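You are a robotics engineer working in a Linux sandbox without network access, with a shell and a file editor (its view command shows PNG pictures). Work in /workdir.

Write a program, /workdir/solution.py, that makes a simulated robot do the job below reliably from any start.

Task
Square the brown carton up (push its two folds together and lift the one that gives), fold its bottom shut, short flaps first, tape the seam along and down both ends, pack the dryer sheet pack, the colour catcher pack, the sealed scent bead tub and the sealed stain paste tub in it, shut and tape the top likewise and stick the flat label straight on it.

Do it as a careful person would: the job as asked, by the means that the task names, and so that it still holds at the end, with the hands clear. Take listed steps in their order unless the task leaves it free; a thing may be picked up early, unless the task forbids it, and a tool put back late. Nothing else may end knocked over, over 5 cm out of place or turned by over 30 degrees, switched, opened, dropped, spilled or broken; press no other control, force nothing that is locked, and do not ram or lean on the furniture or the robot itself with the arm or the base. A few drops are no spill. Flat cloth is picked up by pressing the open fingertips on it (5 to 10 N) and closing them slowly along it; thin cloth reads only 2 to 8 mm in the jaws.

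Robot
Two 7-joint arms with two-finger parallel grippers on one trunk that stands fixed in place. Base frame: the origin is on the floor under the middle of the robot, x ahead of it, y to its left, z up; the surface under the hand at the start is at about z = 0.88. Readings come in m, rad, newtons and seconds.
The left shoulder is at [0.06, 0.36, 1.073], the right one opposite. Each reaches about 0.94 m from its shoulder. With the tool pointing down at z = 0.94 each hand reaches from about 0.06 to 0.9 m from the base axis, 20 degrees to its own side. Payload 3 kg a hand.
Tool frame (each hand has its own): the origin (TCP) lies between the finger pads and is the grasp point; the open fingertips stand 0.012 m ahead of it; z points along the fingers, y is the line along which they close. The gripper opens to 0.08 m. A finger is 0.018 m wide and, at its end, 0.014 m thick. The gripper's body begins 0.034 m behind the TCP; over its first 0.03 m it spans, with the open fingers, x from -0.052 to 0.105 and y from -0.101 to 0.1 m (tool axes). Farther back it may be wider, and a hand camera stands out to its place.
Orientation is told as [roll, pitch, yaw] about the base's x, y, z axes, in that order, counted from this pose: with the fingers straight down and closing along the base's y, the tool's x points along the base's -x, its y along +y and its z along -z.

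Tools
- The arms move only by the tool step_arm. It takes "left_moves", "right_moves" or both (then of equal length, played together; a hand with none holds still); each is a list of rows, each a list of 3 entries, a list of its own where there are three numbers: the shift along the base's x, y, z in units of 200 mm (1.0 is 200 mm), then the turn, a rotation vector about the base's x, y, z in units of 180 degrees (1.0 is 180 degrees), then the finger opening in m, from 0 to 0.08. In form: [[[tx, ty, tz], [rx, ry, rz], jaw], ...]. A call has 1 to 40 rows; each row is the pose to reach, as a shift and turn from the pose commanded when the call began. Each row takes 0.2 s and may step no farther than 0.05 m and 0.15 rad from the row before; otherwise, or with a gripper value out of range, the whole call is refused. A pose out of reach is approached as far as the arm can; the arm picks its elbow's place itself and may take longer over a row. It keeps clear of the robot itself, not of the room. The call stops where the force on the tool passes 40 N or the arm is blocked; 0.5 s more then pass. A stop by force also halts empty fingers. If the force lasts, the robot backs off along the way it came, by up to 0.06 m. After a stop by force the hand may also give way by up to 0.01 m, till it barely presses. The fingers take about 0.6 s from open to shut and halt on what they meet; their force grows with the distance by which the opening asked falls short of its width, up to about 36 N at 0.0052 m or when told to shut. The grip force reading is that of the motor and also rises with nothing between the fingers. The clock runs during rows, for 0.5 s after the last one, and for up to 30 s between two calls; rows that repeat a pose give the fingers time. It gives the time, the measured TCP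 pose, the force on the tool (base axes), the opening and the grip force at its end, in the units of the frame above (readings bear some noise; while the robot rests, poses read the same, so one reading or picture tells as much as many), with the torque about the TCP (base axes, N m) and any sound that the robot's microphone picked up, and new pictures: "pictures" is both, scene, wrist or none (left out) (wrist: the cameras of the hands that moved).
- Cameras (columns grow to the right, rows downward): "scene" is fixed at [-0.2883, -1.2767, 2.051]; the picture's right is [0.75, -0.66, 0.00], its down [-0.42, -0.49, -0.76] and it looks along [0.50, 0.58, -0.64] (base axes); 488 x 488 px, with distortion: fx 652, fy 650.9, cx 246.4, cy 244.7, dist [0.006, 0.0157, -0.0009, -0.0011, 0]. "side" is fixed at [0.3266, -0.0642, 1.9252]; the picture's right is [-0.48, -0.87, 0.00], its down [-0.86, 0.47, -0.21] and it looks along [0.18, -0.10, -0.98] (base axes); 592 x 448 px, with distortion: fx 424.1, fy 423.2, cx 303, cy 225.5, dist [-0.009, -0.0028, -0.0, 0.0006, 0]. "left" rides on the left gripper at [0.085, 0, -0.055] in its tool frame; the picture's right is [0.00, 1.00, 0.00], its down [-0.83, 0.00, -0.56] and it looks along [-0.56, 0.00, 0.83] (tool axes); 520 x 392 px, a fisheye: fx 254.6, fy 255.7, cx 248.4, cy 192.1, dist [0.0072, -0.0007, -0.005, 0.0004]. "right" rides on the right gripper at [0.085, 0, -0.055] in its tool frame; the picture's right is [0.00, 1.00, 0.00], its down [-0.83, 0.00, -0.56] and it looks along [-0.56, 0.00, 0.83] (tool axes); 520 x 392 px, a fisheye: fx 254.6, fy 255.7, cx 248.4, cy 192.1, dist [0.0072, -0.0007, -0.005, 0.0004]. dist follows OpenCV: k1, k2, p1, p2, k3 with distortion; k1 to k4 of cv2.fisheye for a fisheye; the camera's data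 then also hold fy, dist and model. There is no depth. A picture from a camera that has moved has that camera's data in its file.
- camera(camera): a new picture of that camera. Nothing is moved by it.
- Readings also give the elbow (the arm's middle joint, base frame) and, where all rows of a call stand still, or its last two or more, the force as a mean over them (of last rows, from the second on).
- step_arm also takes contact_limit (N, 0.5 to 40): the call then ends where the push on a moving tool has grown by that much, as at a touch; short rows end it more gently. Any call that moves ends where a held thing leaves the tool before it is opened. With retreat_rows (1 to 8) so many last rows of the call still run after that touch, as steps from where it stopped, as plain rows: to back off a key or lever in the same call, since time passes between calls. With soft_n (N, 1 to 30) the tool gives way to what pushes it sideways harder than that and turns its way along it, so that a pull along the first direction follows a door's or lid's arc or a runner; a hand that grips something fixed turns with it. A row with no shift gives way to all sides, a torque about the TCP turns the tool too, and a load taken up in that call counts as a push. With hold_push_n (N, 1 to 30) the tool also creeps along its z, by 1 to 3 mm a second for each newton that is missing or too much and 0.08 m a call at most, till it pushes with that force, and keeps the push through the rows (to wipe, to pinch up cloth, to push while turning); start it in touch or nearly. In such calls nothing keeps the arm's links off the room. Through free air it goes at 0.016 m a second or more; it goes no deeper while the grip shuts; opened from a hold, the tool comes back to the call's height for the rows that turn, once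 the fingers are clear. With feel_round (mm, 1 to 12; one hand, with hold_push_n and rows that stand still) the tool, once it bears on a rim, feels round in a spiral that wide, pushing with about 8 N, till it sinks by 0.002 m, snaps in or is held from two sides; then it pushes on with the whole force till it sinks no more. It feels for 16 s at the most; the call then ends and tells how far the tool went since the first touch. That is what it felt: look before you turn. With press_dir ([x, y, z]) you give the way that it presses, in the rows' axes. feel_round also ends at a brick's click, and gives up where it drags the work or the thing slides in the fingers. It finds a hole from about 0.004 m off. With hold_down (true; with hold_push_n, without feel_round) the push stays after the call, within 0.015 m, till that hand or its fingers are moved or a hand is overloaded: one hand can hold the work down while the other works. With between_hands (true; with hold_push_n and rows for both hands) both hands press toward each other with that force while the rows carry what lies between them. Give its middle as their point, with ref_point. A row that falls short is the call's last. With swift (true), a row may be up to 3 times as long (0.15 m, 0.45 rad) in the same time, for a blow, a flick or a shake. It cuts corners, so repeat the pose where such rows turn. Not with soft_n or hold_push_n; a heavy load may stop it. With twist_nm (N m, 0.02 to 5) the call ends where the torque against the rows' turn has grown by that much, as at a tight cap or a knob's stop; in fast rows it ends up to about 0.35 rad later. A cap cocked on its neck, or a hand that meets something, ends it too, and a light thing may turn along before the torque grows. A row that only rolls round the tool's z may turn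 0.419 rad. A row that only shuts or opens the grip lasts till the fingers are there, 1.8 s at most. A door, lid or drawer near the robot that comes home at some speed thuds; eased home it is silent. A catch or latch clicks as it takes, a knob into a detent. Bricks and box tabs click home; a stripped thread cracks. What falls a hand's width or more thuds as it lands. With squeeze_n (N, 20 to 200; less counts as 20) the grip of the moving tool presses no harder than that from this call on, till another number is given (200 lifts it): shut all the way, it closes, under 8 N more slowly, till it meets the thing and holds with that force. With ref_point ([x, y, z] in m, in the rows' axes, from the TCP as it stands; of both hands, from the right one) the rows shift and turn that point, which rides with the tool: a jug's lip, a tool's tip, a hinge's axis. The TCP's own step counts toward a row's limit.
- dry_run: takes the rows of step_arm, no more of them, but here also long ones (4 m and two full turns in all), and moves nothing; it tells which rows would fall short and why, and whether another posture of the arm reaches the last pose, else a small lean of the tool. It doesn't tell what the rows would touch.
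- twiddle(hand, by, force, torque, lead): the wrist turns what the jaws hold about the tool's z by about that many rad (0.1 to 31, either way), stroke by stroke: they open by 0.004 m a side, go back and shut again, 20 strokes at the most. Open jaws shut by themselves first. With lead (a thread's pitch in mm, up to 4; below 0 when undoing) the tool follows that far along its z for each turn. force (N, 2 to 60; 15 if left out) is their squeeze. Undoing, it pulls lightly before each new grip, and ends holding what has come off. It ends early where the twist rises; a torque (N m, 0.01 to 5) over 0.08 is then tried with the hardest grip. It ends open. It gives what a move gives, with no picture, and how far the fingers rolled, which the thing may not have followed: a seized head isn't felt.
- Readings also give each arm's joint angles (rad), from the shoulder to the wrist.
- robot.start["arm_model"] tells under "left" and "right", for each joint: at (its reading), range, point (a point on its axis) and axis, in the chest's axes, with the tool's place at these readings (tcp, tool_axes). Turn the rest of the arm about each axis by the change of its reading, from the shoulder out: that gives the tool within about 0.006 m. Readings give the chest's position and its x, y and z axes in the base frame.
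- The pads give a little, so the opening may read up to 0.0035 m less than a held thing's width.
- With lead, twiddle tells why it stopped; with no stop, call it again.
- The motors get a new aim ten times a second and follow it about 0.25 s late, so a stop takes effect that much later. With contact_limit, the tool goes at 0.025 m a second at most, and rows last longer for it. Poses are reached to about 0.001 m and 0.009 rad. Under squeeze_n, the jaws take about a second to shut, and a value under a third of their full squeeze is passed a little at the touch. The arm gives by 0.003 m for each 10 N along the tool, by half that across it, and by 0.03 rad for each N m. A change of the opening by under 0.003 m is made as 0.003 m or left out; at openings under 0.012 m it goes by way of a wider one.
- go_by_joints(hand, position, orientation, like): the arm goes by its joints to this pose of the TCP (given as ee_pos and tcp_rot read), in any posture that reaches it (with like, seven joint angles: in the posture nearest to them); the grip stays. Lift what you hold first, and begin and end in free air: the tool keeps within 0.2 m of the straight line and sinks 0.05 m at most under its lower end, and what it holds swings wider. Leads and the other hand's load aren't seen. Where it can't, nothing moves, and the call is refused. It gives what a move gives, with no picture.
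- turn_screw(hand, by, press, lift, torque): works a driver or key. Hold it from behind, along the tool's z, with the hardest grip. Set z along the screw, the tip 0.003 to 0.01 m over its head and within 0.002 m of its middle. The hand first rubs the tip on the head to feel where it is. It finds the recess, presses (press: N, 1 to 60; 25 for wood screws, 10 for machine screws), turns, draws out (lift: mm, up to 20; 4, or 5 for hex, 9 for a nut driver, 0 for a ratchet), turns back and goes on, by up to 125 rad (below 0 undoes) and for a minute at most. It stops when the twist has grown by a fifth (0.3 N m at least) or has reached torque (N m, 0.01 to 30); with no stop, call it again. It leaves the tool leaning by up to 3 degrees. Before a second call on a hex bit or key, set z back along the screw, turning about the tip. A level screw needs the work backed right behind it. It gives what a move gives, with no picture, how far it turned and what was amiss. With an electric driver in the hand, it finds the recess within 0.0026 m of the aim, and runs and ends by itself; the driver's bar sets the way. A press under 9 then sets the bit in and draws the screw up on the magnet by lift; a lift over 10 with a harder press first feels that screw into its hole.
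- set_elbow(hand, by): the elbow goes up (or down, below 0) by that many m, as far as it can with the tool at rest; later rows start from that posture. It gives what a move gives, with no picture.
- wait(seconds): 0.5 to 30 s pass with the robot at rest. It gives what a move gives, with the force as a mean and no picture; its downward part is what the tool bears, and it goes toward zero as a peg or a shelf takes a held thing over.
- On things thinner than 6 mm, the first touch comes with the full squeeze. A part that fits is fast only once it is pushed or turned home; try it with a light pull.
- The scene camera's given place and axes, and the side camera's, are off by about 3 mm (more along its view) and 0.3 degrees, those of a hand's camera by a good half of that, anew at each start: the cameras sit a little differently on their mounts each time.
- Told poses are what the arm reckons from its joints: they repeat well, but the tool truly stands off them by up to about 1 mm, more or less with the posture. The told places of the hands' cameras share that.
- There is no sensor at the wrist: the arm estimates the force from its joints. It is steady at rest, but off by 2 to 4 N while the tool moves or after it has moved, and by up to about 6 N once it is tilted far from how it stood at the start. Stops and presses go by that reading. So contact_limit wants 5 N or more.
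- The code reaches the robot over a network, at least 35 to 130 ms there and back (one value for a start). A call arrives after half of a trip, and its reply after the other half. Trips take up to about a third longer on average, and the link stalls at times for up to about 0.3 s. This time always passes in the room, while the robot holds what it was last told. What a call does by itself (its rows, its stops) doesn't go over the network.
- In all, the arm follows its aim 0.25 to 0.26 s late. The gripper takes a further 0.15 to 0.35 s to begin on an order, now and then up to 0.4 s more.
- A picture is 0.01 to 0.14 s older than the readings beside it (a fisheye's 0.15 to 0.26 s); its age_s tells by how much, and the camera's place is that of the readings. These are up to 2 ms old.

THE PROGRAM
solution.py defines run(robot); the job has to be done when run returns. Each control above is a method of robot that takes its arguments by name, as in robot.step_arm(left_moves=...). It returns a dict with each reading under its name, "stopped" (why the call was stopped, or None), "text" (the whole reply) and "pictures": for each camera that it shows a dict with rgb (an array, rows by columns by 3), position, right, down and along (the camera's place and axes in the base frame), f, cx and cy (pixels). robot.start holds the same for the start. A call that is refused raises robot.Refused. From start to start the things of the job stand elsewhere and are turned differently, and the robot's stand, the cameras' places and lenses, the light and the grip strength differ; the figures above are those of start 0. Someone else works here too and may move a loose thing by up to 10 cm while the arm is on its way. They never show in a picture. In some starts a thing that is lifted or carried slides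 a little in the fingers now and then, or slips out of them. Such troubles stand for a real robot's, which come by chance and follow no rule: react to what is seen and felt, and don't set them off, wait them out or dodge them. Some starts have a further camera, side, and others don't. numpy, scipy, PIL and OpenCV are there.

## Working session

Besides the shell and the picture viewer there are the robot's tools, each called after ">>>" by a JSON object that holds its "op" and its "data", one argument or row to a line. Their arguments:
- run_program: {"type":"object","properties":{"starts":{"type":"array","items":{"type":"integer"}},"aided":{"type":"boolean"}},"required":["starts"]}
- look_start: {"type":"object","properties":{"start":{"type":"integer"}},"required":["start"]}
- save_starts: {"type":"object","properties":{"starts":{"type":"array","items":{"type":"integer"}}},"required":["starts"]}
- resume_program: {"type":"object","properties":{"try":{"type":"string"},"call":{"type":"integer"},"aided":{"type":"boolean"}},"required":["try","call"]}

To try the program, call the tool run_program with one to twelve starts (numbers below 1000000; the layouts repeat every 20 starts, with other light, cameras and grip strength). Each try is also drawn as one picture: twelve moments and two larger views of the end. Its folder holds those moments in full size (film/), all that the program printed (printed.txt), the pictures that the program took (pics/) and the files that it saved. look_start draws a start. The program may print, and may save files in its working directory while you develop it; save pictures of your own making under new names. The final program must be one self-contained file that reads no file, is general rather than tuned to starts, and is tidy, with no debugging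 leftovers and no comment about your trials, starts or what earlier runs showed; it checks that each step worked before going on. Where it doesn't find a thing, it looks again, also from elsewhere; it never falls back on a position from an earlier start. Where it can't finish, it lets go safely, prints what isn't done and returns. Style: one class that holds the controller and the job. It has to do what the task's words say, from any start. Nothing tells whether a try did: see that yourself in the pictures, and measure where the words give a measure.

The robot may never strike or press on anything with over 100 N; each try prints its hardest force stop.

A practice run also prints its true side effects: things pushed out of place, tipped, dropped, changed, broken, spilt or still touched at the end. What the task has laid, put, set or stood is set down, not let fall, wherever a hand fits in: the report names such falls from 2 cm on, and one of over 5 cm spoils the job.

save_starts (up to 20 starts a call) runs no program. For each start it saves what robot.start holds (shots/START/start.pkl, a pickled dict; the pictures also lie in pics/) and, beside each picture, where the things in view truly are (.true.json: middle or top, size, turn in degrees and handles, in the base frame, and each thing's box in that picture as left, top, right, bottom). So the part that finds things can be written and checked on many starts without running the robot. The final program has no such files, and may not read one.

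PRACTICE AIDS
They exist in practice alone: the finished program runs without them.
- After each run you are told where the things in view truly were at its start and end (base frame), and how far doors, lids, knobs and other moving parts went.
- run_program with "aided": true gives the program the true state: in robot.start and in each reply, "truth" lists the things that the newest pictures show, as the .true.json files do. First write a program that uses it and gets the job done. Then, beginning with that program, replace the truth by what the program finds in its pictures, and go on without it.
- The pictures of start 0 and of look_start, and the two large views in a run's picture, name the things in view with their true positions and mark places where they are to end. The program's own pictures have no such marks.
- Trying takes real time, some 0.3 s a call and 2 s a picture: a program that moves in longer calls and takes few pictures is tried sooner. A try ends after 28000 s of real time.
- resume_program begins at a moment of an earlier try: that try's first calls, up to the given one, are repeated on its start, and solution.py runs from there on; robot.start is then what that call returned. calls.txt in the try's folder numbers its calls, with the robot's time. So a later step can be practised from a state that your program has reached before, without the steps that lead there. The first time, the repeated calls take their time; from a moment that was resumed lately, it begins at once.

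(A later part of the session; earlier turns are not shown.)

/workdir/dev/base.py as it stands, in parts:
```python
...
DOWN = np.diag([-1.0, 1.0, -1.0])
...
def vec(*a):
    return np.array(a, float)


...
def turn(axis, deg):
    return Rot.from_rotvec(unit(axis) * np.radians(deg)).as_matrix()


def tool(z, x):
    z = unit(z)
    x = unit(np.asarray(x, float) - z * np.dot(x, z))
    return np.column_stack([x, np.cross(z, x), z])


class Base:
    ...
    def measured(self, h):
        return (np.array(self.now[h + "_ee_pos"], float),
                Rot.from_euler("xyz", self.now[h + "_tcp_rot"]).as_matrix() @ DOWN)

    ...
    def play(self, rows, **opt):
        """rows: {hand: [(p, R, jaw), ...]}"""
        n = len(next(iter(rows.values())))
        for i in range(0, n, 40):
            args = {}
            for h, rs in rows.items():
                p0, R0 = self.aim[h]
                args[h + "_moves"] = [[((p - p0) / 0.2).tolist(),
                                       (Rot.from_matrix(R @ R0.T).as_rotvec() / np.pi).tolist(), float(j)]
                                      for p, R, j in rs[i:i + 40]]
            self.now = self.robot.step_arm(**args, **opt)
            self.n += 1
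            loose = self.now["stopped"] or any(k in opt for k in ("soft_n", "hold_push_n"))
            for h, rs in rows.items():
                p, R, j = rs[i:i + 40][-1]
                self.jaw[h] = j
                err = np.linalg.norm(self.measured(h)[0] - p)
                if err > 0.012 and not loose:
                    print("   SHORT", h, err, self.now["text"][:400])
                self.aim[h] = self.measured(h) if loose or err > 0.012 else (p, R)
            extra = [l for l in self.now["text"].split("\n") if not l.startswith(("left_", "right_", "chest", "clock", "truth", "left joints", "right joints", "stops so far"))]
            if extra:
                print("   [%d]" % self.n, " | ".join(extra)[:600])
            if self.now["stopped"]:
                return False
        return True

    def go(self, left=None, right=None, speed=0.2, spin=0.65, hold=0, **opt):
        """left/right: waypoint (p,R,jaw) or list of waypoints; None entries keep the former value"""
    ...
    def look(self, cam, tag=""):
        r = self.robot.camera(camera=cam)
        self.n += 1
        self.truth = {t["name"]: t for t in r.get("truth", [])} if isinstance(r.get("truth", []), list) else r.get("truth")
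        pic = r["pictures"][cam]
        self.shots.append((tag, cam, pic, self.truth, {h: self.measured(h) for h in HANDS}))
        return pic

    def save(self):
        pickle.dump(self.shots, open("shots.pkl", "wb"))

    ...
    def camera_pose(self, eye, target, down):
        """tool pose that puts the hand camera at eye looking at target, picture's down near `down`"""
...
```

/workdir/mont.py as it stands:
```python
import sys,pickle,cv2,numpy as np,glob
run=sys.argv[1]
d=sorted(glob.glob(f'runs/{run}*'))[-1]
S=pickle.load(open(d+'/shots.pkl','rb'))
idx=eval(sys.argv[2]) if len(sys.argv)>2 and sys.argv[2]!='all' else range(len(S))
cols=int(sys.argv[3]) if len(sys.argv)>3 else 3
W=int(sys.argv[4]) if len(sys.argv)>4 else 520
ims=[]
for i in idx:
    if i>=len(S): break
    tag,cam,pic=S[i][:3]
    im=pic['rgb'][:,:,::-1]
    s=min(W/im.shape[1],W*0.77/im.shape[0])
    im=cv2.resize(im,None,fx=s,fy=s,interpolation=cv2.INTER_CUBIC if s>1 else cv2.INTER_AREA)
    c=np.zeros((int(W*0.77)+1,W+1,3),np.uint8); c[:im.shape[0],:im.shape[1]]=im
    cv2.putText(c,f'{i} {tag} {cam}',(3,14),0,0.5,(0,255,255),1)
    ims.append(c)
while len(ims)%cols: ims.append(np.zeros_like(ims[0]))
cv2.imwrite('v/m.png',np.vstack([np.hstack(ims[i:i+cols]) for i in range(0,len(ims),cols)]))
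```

>>> {"op": "resume_program", "data": {
  "try": "012_start11",
  "call": 38
}}

```text
start 11: the program ran to its end; ended at 114 s after 45 calls; force stops 0; side effects: welcome tape is still touched; welcome left is still touched; welcome left bottom is still touched; picture: runs/013_start11/film.png
truly, at the start (base frame, m): brown carton middle [0.553, -0.233, 0.882], turned -89.0 degrees; dryer sheet pack middle [0.52, 0.075, 0.917], turned -90.0 degrees; brown carton inside top [0.513, -0.234, 0.976], turned -89.0 degrees; colour catcher pack middle [0.52, -0.035, 0.915], turned -90.0 degrees; sealed scent bead tub middle [0.44, 0.075, 0.916], turned -90.0 degrees; sealed stain paste tub middle [0.44, -0.035, 0.912], turned -90.0 degrees; flat label middle [0.64, 0.02, 0.967], turned -90.0 degrees; label feeder middle [0.666, 0.02, 0.929], turned -90.0 degrees; supplies work board middle [0.565, 0.02, 0.886], turned -90.0 degrees; brown carton back bottom flap middle [0.464, -0.42, 0.892], turned to 0.0 degrees (shut 90.0, open 0.0); brown carton back wall middle [0.557, -0.418, 0.892], turned to 178.0 degrees (shut 90.0, open 0.0); brown carton right bottom flap middle [0.469, -0.433, 0.885], turned to -0.0 degrees (shut 90.0, open 0.0); brown carton right wall middle [0.557, -0.431, 0.885], turned to 2.0 degrees (shut 90.0, open 0.0); brown carton back top flap middle [0.65, -0.416, 0.892], turned to 0.0 degrees (shut 90.0, open 0.0); brown carton right top flap middle [0.646, -0.429, 0.885], turned to -0.0 degrees (shut 90.0, open 0.0); brown carton front bottom flap middle [0.46, -0.235, 0.882], turned to 0.0 degrees (shut 90.0, open 0.0)
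truly, at the end (base frame, m): brown carton middle [0.555, -0.238, 0.882], turned -89.0 degrees; dryer sheet pack middle [0.52, 0.075, 0.917], turned -90.0 degrees; brown carton inside top [0.515, -0.239, 0.976], turned -89.0 degrees; colour catcher pack middle [0.52, -0.035, 0.915], turned -90.0 degrees; sealed scent bead tub middle [0.44, 0.075, 0.916], turned -90.0 degrees; sealed stain paste tub middle [0.44, -0.035, 0.912], turned -90.0 degrees; flat label middle [0.64, 0.02, 0.967], turned -90.0 degrees; brown carton left wall middle [0.555, -0.226, 0.889], turned to 2.0 degrees (shut 90.0, open 0.0); red tape gun middle [0.423, -0.498, 1.053], turned -24.0 degrees; brown carton left bottom flap middle [0.466, -0.228, 0.889], turned to 0.0 degrees (shut 90.0, open 0.0); brown carton left top flap middle [0.643, -0.224, 0.889], turned to 0.0 degrees (shut 90.0, open 0.0); brown carton front bottom flap middle [0.462, -0.24, 0.882], turned to 0.0 degrees (shut 90.0, open 0.0); brown carton front top flap middle [0.647, -0.236, 0.882], turned to 0.0 degrees (shut 90.0, open 0.0); brown carton back bottom flap middle [0.467, -0.425, 0.892], turned to 0.3 degrees (shut 90.0, open 0.0); brown carton right bottom flap middle [0.471, -0.438, 0.885], turned to 0.0 degrees (shut 90.0, open 0.0); brown carton back wall middle [0.559, -0.423, 0.892], turned to 178.0 degrees (shut 90.0, open 0.0)
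truly, parts that move: brown carton back bottom flap turns from 90 (shut) to 0 (open) degrees: 0 at the start, 0 to 0.3 on the way, 0.3 at the end; brown carton back wall turns from 90 (shut) to 0 (open) degrees: 178 at the start, 178 to 178 on the way, 178 at the end; brown carton right bottom flap turns from 90 (shut) to 0 (open) degrees: -0 at the start, -0 to -0 on the way, 0 at the end; brown carton right wall turns from 90 (shut) to 0 (open) degrees: 2 at the start, 2 to 2 on the way, 2 at the end; brown carton back top flap turns from 90 (shut) to 0 (open) degrees: 0 at the start, 0 to 0.3 on the way, 0.3 at the end; brown carton right top flap turns from 90 (shut) to 0 (open) degrees: -0 at the start, -0 to -0 on the way, 0 at the end; brown carton front bottom flap turns from 90 (shut) to 0 (open) degrees: 0 at the start, 0 to 0 on the way, 0 at the end; brown carton left wall turns from 90 (shut) to 0 (open) degrees: 2 at the start, 2 to 2 on the way, 2 at the end
 the arm can: row 14 (row 14: the arm is stretched; short by 0.018 m and 0.105 rad)
   SHORT right 0.05538863371595571 clock: 63.7
left_ee_pos: [0.4997, 0.0503, 1.2]
left_tcp_rot: [0.002, 0.002, 0.002]
left_wrist_force: [-0.6, -1.0, -0.3]
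left_torque: [-0.03, -0.17, 0.09]
left_gripper_width: 0.0801
left_grip_force: 0.1
left_joint angles: [0.349, -0.08, 0.255, 1.827, 0.019, 1.395, 0.6]
left_elbow: [0.1039, 0.322, 1.3939]
right_ee_pos: [0.5971, -0.3626, 1.1061]
right_tcp_rot: [-1.3, 0.394, 2.684]
right_wrist_force: 
   [10] right hand out of reach, approached as far as the arm can: row 1 (row 1: joint 7 at its end (1 is at the shoulder); short by 0.009 m and 0.122 rad)
press [ 0.5668 -0.3599  1.0985] [-0.5, -1.1, 1.5] [-0.21, 0.03, -0.22] 0.022
press [ 0.5666 -0.3596  1.0983] [-1.7, 0.1, 7.7] [-0.25, -0.01, -0.27] 0.022
press [ 0.5667 -0.3597  1.0979] [-3.3, 0.1, 15.8] [-0.45, -0.21, -0.43] 0.022
press [ 0.5666 -0.3587  1.0967] [-3.5, 1.9, 20.5] [-0.47, -0.39, -0.42] 0.022
pull [ 0.5371 -0.3596  1.0928] [1.7, -1.4, 9.5] [-0.42, -0.79, -0.17] 0.0227
pull [ 0.5071 -0.3597  1.0916] [1.4, -1.4, 5.5] [-0.36, -0.53, -0.27] 0.0224
pull [ 0.4772 -0.3604  1.0908] [0.2, 1.4, 7.3] [-0.67, -0.34, -0.38] 0.022
up [ 0.4768 -0.3603  1.1215] [0.9, -2.0, -3.9] [0.0, 0.06, -0.31] 0.022
press [ 0.7124 -0.4202  1.0651] [-1.4, -1.4, -3.6] [-0.13, -0.2, -0.41] 0.022
press [ 0.7121 -0.4206  1.0619] [-1.1, 0.8, -4.2] [-0.07, -0.1, -0.3] 0.022
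press [ 0.7119 -0.4202  1.0599] [-0.7, -1.7, -0.3] [-0.35, 0.14, -0.29] 0.022
press [ 0.7125 -0.4208  1.058 ] [-0.3, 1.5, 2.6] [-0.4, 0.46, -0.32] 0.022
pull [ 0.6824 -0.4202  1.0574] [0.0, -0.8, 3.3] [-0.24, 0.73, -0.42] 0.022
pull [ 0.6523 -0.4202  1.0572] [0.6, -0.9, 3.7] [-0.34, 0.55, -0.31] 0.022
pull [ 0.6221 -0.4201  1.0569] [2.0, -1.2, 2.4] [-0.4, 0.53, -0.22] 0.022
up [ 0.6222 -0.4203  1.0893] [0.0, -1.4, -4.0] [0.03, 0.01, -0.47] 0.022
press [ 0.4625 -0.4805  1.0431] [0.4, -2.1, -5.0] [0.05, 0.26, -0.08] 0.022
press [ 0.4621 -0.4804  1.0406] [-0.4, -0.2, -5.6] [0.2, 0.25, -0.28] 0.022
press [ 0.4623 -0.4806  1.0377] [1.7, -1.9, -4.3] [0.06, 0.19, -0.15] 0.022
press [ 0.4623 -0.481   1.0348] [0.0, -1.6, -1.0] [-0.14, -0.14, -0.32] 0.022
pull [ 0.4326 -0.4809  1.0343] [2.4, -1.9, -0.5] [-0.57, -0.15, -0.32] 0.022
pull [ 0.4029 -0.4811  1.0347] [0.7, -3.0, -1.8] [-0.47, -0.09, -0.6] 0.022
pull [ 0.3726 -0.4807  1.0344] [1.2, -1.7, -1.8] [-0.04, -0.15, -0.2] 0.022
up [ 0.3726 -0.4803  1.0676] [0.0, -0.4, -4.9] [-0.04, 0.33, -0.44] 0.022
```

```bash
cd /workdir; python3 mont.py 013 all 3 600
```

```text
(no output)
```

View /workdir/v/m.png

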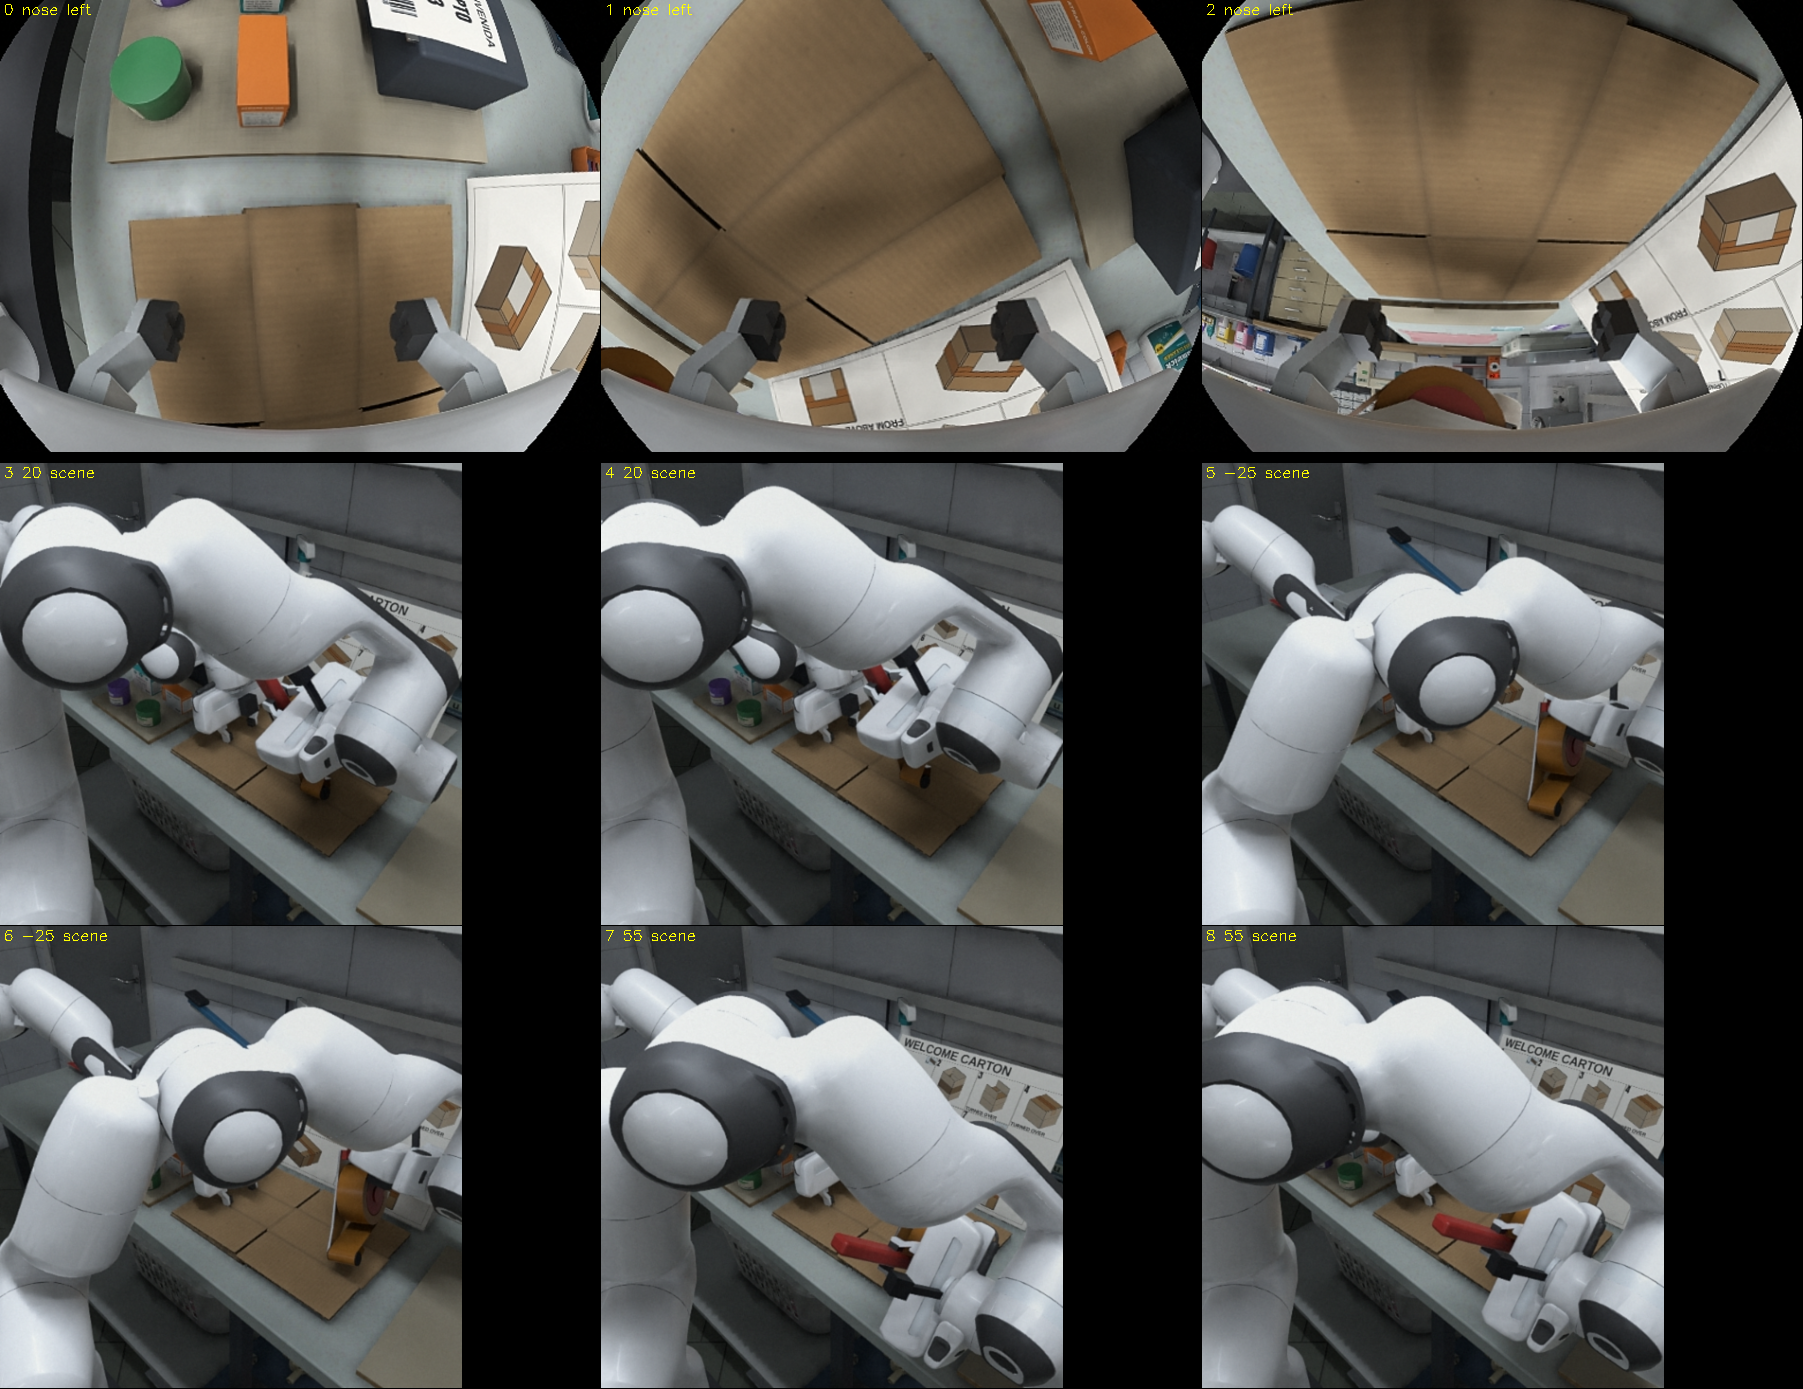

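```bash
cd /workdir; sed -i 's/print("   SHORT", h, err, self.now\["text"\]\[:400\])/print("   SHORT", h, err)/' dev/base.py; cat > dev/e5.py <<'E'

def run(robot):
    c = Base(robot)
    try:
        grip = vec(-0.192, 0.034, 0)
        def pose(p, phi):
            Gm = turn(Y, -phi) @ np.column_stack([-Z, X, -Y])
            return (p + Gm @ grip, Gm @ DOWN)
        def st(t): print(t, c.measured("right")[0], c.now["right_wrist_force"], c.now["right_torque"], c.now["right_gripper_width"])
        c.go(left=[(vec(0.55, -0.2, 1.0),), (vec(0.5, 0.05, 1.1), tool(-Z, Y), 0.08)], right=pose(vec(0.55, -0.25, 1.08), 20))
        for eye in (vec(0.0, 0.12, 0.0), vec(0.08, 0.09, -0.03), vec(-0.08, 0.09, -0.03)):
            p = vec(0.55, -0.25, 1.08)
            c.go(left=c.camera_pose(p + eye, p, Z))
            c.look("left", "nose")
        c.go(left=c.camera_pose(vec(0.5, 0.0, 1.05), vec(0.53, -0.25, 0.87), Z))
        for y, phi, z, x0, x1 in ((-0.222, 10, 0.902, 0.545, 0.47), (-0.33, 0, 0.905, 0.48, 0.56), (-0.40, -42, 0.902, 0.56, 0.48)):
            c.go(right=[pose(vec(x0, y, 0.95), phi), pose(vec(x0, y, 0.915), phi)])
            c.go(right=pose(vec(x0, y, z), phi), speed=0.02, hold=5); st("press")
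            for k in range(1, 3):
                c.go(right=pose(vec(x0 + (x1 - x0) * k / 2, y, z), phi), speed=0.03); st("pull")
            c.go(right=pose(vec(x1, y, 0.92), phi), speed=0.03); st("up")
            c.look("left", str(phi))
    finally:
        c.save()
E
cat dev/base.py dev/e5.py > solution.py
```

```text
(no output)
```

>>> {"op": "resume_program", "data": {
  "try": "011_start11",
  "call": 11
}}

```text
start 11: the program ran to its end; ended at 63 s after 26 calls; force stops 1, the hardest at 40 N; side effects: welcome tape is still touched; picture: runs/014_start11/film.png
truly, at the start (base frame, m): brown carton middle [0.553, -0.233, 0.882], turned -89.0 degrees; dryer sheet pack middle [0.52, 0.075, 0.917], turned -90.0 degrees; brown carton inside top [0.513, -0.234, 0.976], turned -89.0 degrees; colour catcher pack middle [0.52, -0.035, 0.915], turned -90.0 degrees; sealed scent bead tub middle [0.44, 0.075, 0.916], turned -90.0 degrees; sealed stain paste tub middle [0.44, -0.035, 0.912], turned -90.0 degrees; flat label middle [0.64, 0.02, 0.967], turned -90.0 degrees; label feeder middle [0.666, 0.02, 0.929], turned -90.0 degrees; supplies work board middle [0.565, 0.02, 0.886], turned -90.0 degrees; brown carton back bottom flap middle [0.464, -0.42, 0.892], turned to 0.0 degrees (shut 90.0, open 0.0); brown carton back wall middle [0.557, -0.418, 0.892], turned to 178.0 degrees (shut 90.0, open 0.0); brown carton right bottom flap middle [0.469, -0.433, 0.885], turned to -0.0 degrees (shut 90.0, open 0.0); brown carton right wall middle [0.557, -0.431, 0.885], turned to 2.0 degrees (shut 90.0, open 0.0); brown carton back top flap middle [0.65, -0.416, 0.892], turned to 0.0 degrees (shut 90.0, open 0.0); brown carton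 right top flap middle [0.646, -0.429, 0.885], turned to -0.0 degrees (shut 90.0, open 0.0); brown carton front bottom flap middle [0.46, -0.235, 0.882], turned to 0.0 degrees (shut 90.0, open 0.0)
truly, at the end (base frame, m): brown carton middle [0.554, -0.234, 0.882], turned -89.0 degrees; dryer sheet pack middle [0.52, 0.075, 0.917], turned -90.0 degrees; brown carton inside top [0.514, -0.235, 0.976], turned -89.0 degrees; colour catcher pack middle [0.52, -0.035, 0.915], turned -90.0 degrees; sealed scent bead tub middle [0.44, 0.075, 0.916], turned -90.0 degrees; sealed stain paste tub middle [0.44, -0.035, 0.912], turned -90.0 degrees; flat label middle [0.64, 0.02, 0.967], turned -90.0 degrees; red tape gun middle [0.611, -0.399, 0.989], turned 179.0 degrees; brown carton back top flap middle [0.648, -0.418, 0.892], turned to 0.3 degrees (shut 90.0, open 0.0); brown carton right top flap middle [0.644, -0.431, 0.885], turned to 0.0 degrees (shut 90.0, open 0.0); brown carton back wall middle [0.555, -0.419, 0.892], turned to 178.0 degrees (shut 90.0, open 0.0); brown carton right wall middle [0.556, -0.432, 0.885], turned to 2.0 degrees (shut 90.0, open 0.0); brown carton left wall middle [0.554, -0.222, 0.889], turned to 2.0 degrees (shut 90.0, open 0.0); brown carton left bottom flap middle [0.465, -0.222, 0.889], turned to 0.3 degrees (shut 90.0, open 0.0); supplies work board middle [0.565, 0.02, 0.886], turned -90.0 degrees; brown carton front bottom flap middle [0.461, -0.235, 0.882], turned to 0.0 degrees (shut 90.0, open 0.0)
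truly, parts that move: brown carton back bottom flap turns from 90 (shut) to 0 (open) degrees: 0 at the start, 0 to 0.4 on the way, 0.4 at the end; brown carton back wall turns from 90 (shut) to 0 (open) degrees: 178 at the start, 178 to 178 on the way, 178 at the end; brown carton right bottom flap turns from 90 (shut) to 0 (open) degrees: -0 at the start, -0 to -0 on the way, -0 at the end; brown carton right wall turns from 90 (shut) to 0 (open) degrees: 2 at the start, 2 to 2 on the way, 2 at the end; brown carton back top flap turns from 90 (shut) to 0 (open) degrees: 0 at the start, 0 to 0.3 on the way, 0.3 at the end; brown carton right top flap turns from 90 (shut) to 0 (open) degrees: -0 at the start, -0 to -0 on the way, 0 at the end; brown carton front bottom flap turns from 90 (shut) to 0 (open) degrees: 0 at the start, 0 to 0 on the way, 0 at the end; brown carton left wall turns from 90 (shut) to 0 (open) degrees: 2 at the start, 2 to 2 on the way, 2 at the end
press [ 0.5455 -0.2219  1.0998] [-0.5, -1.0, 3.4] [-0.17, 0.12, -0.39] 0.022
pull [ 0.5086 -0.2224  1.0998] [0.7, 0.3, 4.8] [-0.16, -0.11, -0.37] 0.022
pull [ 0.4714 -0.2225  1.0996] [0.0, -1.7, 4.5] [0.0, -0.02, -0.43] 0.022
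up [ 0.4711 -0.2226  1.1152] [0.3, -0.2, -4.2] [-0.04, 0.08, -0.39] 0.022
press [ 0.5147 -0.3307  1.0999] [0.5, -2.7, 3.9] [-0.02, 0.14, -0.41] 0.022
pull [ 0.5543 -0.3302  1.0997] [-1.3, -1.7, 5.1] [-0.24, 0.51, -0.37] 0.022
pull [ 0.5942 -0.3303  1.0998] [-2.0, -1.6, 5.7] [-0.32, 0.66, -0.46] 0.022
up [ 0.5941 -0.3309  1.1124] [0.7, -0.1, -4.8] [-0.07, 0.04, -0.44] 0.022
   SHORT right 0.012323686996206722
press [ 0.7116 -0.3987  1.034 ] [-16.0, 3.8, 22.4] [-0.94, -1.18, -0.72] 0.022
   [23] stopped in row 7 (right hand): the force on the tool passed its limit at 40 N (the readings are from after the stop); the commanded pose is now the measured one
pull [ 0.6817 -0.4028  1.0277] [0.0, -1.9, 1.6] [-0.14, -0.02, -0.42] 0.022
pull [ 0.6347 -0.3998  1.0288] [5.8, -2.5, 17.4] [0.33, -0.01, -0.38] 0.022
up [ 0.6327 -0.3999  1.039 ] [0.5, -0.6, -3.2] [-0.25, -0.17, -0.48] 0.022
```

```bash
cd /workdir; python3 mont.py 014 all 3 600
```

```text
(no output)
```

View /workdir/v/m.png

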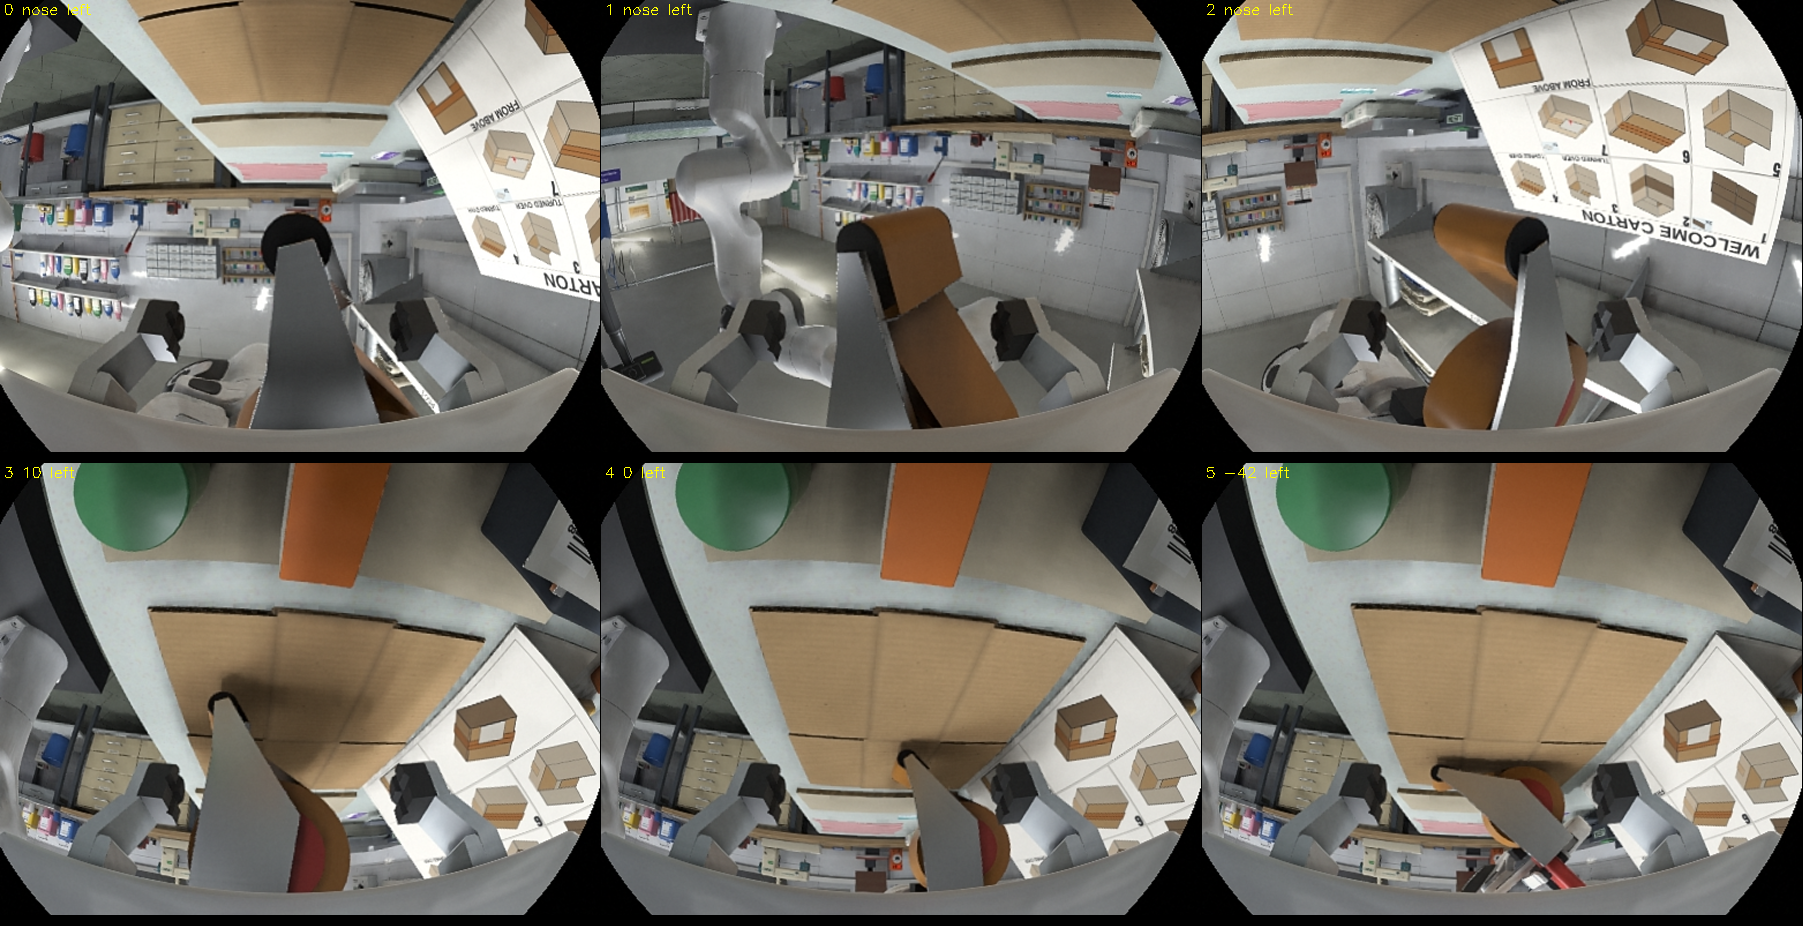

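```bash
cd /workdir && ls && cat dev/base.py && ls dev runs
```

```text
dev
mont.py
ortho.py
pics
runs
shots
showtruth.py
solution.py
start0
v
import pickle
import numpy as np
import cv2
from scipy.spatial.transform import Rotation as Rot

DOWN = np.diag([-1.0, 1.0, -1.0])
HANDS = ("left", "right")
X, Y, Z = np.eye(3)
np.set_printoptions(precision=4, suppress=True, linewidth=160)


def vec(*a):
    return np.array(a, float)


def unit(v):
    return np.asarray(v, float) / np.linalg.norm(v)


def turn(axis, deg):
    return Rot.from_rotvec(unit(axis) * np.radians(deg)).as_matrix()


def tool(z, x):
    z = unit(z)
    x = unit(np.asarray(x, float) - z * np.dot(x, z))
    return np.column_stack([x, np.cross(z, x), z])


class Base:
    def __init__(self, robot):
        self.robot = robot
        self.now = robot.start
        self.n = 0
        self.shots = []
        self.aim = {h: self.measured(h) for h in HANDS}
        self.jaw = {h: (0.0 if self.now[h + "_grip_force"] > 5 else round(self.now[h + "_gripper_width"], 3)) for h in HANDS}
        self.jaw = {h: min(max(j, 0.0), 0.08) for h, j in self.jaw.items()}

    def measured(self, h):
        return (np.array(self.now[h + "_ee_pos"], float),
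                Rot.from_euler("xyz", self.now[h + "_tcp_rot"]).as_matrix() @ DOWN)

    def force(self, h):
        return np.array(self.now[h + "_wrist_force"], float)

    def play(self, rows, **opt):
        """rows: {hand: [(p, R, jaw), ...]}"""
        n = len(next(iter(rows.values())))
        for i in range(0, n, 40):
            args = {}
            for h, rs in rows.items():
                p0, R0 = self.aim[h]
                args[h + "_moves"] = [[((p - p0) / 0.2).tolist(),
                                       (Rot.from_matrix(R @ R0.T).as_rotvec() / np.pi).tolist(), float(j)]
                                      for p, R, j in rs[i:i + 40]]
            self.now = self.robot.step_arm(**args, **opt)
            self.n += 1
            loose = self.now["stopped"] or any(k in opt for k in ("soft_n", "hold_push_n"))
            for h, rs in rows.items():
                p, R, j = rs[i:i + 40][-1]
                self.jaw[h] = j
                err = np.linalg.norm(self.measured(h)[0] - p)
                if err > 0.012 and not loose:
                    print("   SHORT", h, err)
                self.aim[h] = self.measured(h) if loose or err > 0.012 else (p, R)
            extra = [l for l in self.now["text"].split("\n") if not l.startswith(("left_", "right_", "chest", "clock", "truth", "left joints", "right joints", "stops so far"))]
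            if extra:
                print("   [%d]" % self.n, " | ".join(extra)[:600])
            if self.now["stopped"]:
                return False
        return True

    def go(self, left=None, right=None, speed=0.2, spin=0.65, hold=0, **opt):
        """left/right: waypoint (p,R,jaw) or list of waypoints; None entries keep the former value"""
        ways = {}
        for h, w in (("left", left), ("right", right)):
            if w is None:
                continue
            w = [w] if isinstance(w, tuple) else w
            cur = (*self.aim[h], self.jaw[h])
            ways[h] = [cur]
            for q in w:
                q = tuple(q) + (None,) * (3 - len(q))
                cur = tuple(c if a is None else a for a, c in zip(q, cur))
                cur = (np.array(cur[0], float), cur[1], cur[2])
                ways[h].append(cur)
        m = max(len(w) for w in ways.values())
        rows = {h: [] for h in ways}
        for k in range(1, m):
            legs = {h: (w[min(k - 1, len(w) - 1)], w[min(k, len(w) - 1)]) for h, w in ways.items()}
            rv = {h: Rot.from_matrix(b[1] @ a[1].T).as_rotvec() for h, (a, b) in legs.items()}
            n = max(max(np.linalg.norm(b[0] - a[0]) / (speed * 0.2), np.linalg.norm(rv[h]) / (spin * 0.2)) for h, (a, b) in legs.items())
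            n = max(1, int(np.ceil(n - 1e-6)))
            for h, (a, b) in legs.items():
                for t in np.arange(1, n + 1) / n:
                    rows[h].append((a[0] + t * (b[0] - a[0]), Rot.from_rotvec(t * rv[h]).as_matrix() @ a[1], b[2]))
        for h in rows:
            rows[h] += [rows[h][-1]] * hold
        return self.play(rows, **opt)

    def look(self, cam, tag=""):
        r = self.robot.camera(camera=cam)
        self.n += 1
        self.truth = {t["name"]: t for t in r.get("truth", [])} if isinstance(r.get("truth", []), list) else r.get("truth")
        pic = r["pictures"][cam]
        self.shots.append((tag, cam, pic, self.truth, {h: self.measured(h) for h in HANDS}))
        return pic

    def save(self):
        pickle.dump(self.shots, open("shots.pkl", "wb"))

    def state(self, tag=""):
        s = "[%d] %s t=%.1f" % (self.n, tag, self.now["clock"])
        for h in HANDS:
            s += "\n     %s p=%s F=%s T=%s w=%.4f q=%s" % (h[0], self.measured(h)[0], self.now[h + "_wrist_force"], self.now[h + "_torque"], self.now[h + "_gripper_width"], np.round(self.now[h + "_joint angles"], 2))
        print(s)

    def camera_pose(self, eye, target, down):
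        """tool pose that puts the hand camera at eye looking at target, picture's down near `down`"""
        a = unit(np.array(target) - eye)
        d = unit(np.array(down, float) - a * np.dot(down, a))
        C = np.column_stack([np.cross(d, a), d, a])
        Ct = np.column_stack([Y, unit([-0.83, 0, -0.56]), unit([-0.56, 0, 0.83])])
        R = C @ Ct.T
        return (np.array(eye) - R @ vec(0.085, 0, -0.055), R)

    def angles(self, tag="", cams=("scene",)):
        T = {}
        for cam in cams:
            self.look(cam, tag)
            T.update(self.truth)
        self.truth = T
        b = T.get("brown carton", {})
        print("[%d] %s" % (self.n, tag), b.get("centre"), b.get("yaw"), b.get("tilt"),
              {"".join(w[0] if w != "bottom" else "B" for w in k.split()[2:]): t["now"] for k, t in T.items() if "now" in t},
              "F", self.now["left_wrist_force"], self.now["right_wrist_force"])
dev:
base.py
e1.py
e2.py
e3.py
e4.py
e5.py

runs:
002_start0
003_start2
004_start11
005_start11
006_start12
007_start11
008_start11
009_start11
010_start11
011_start11
012_start11
013_start11
014_start11
```

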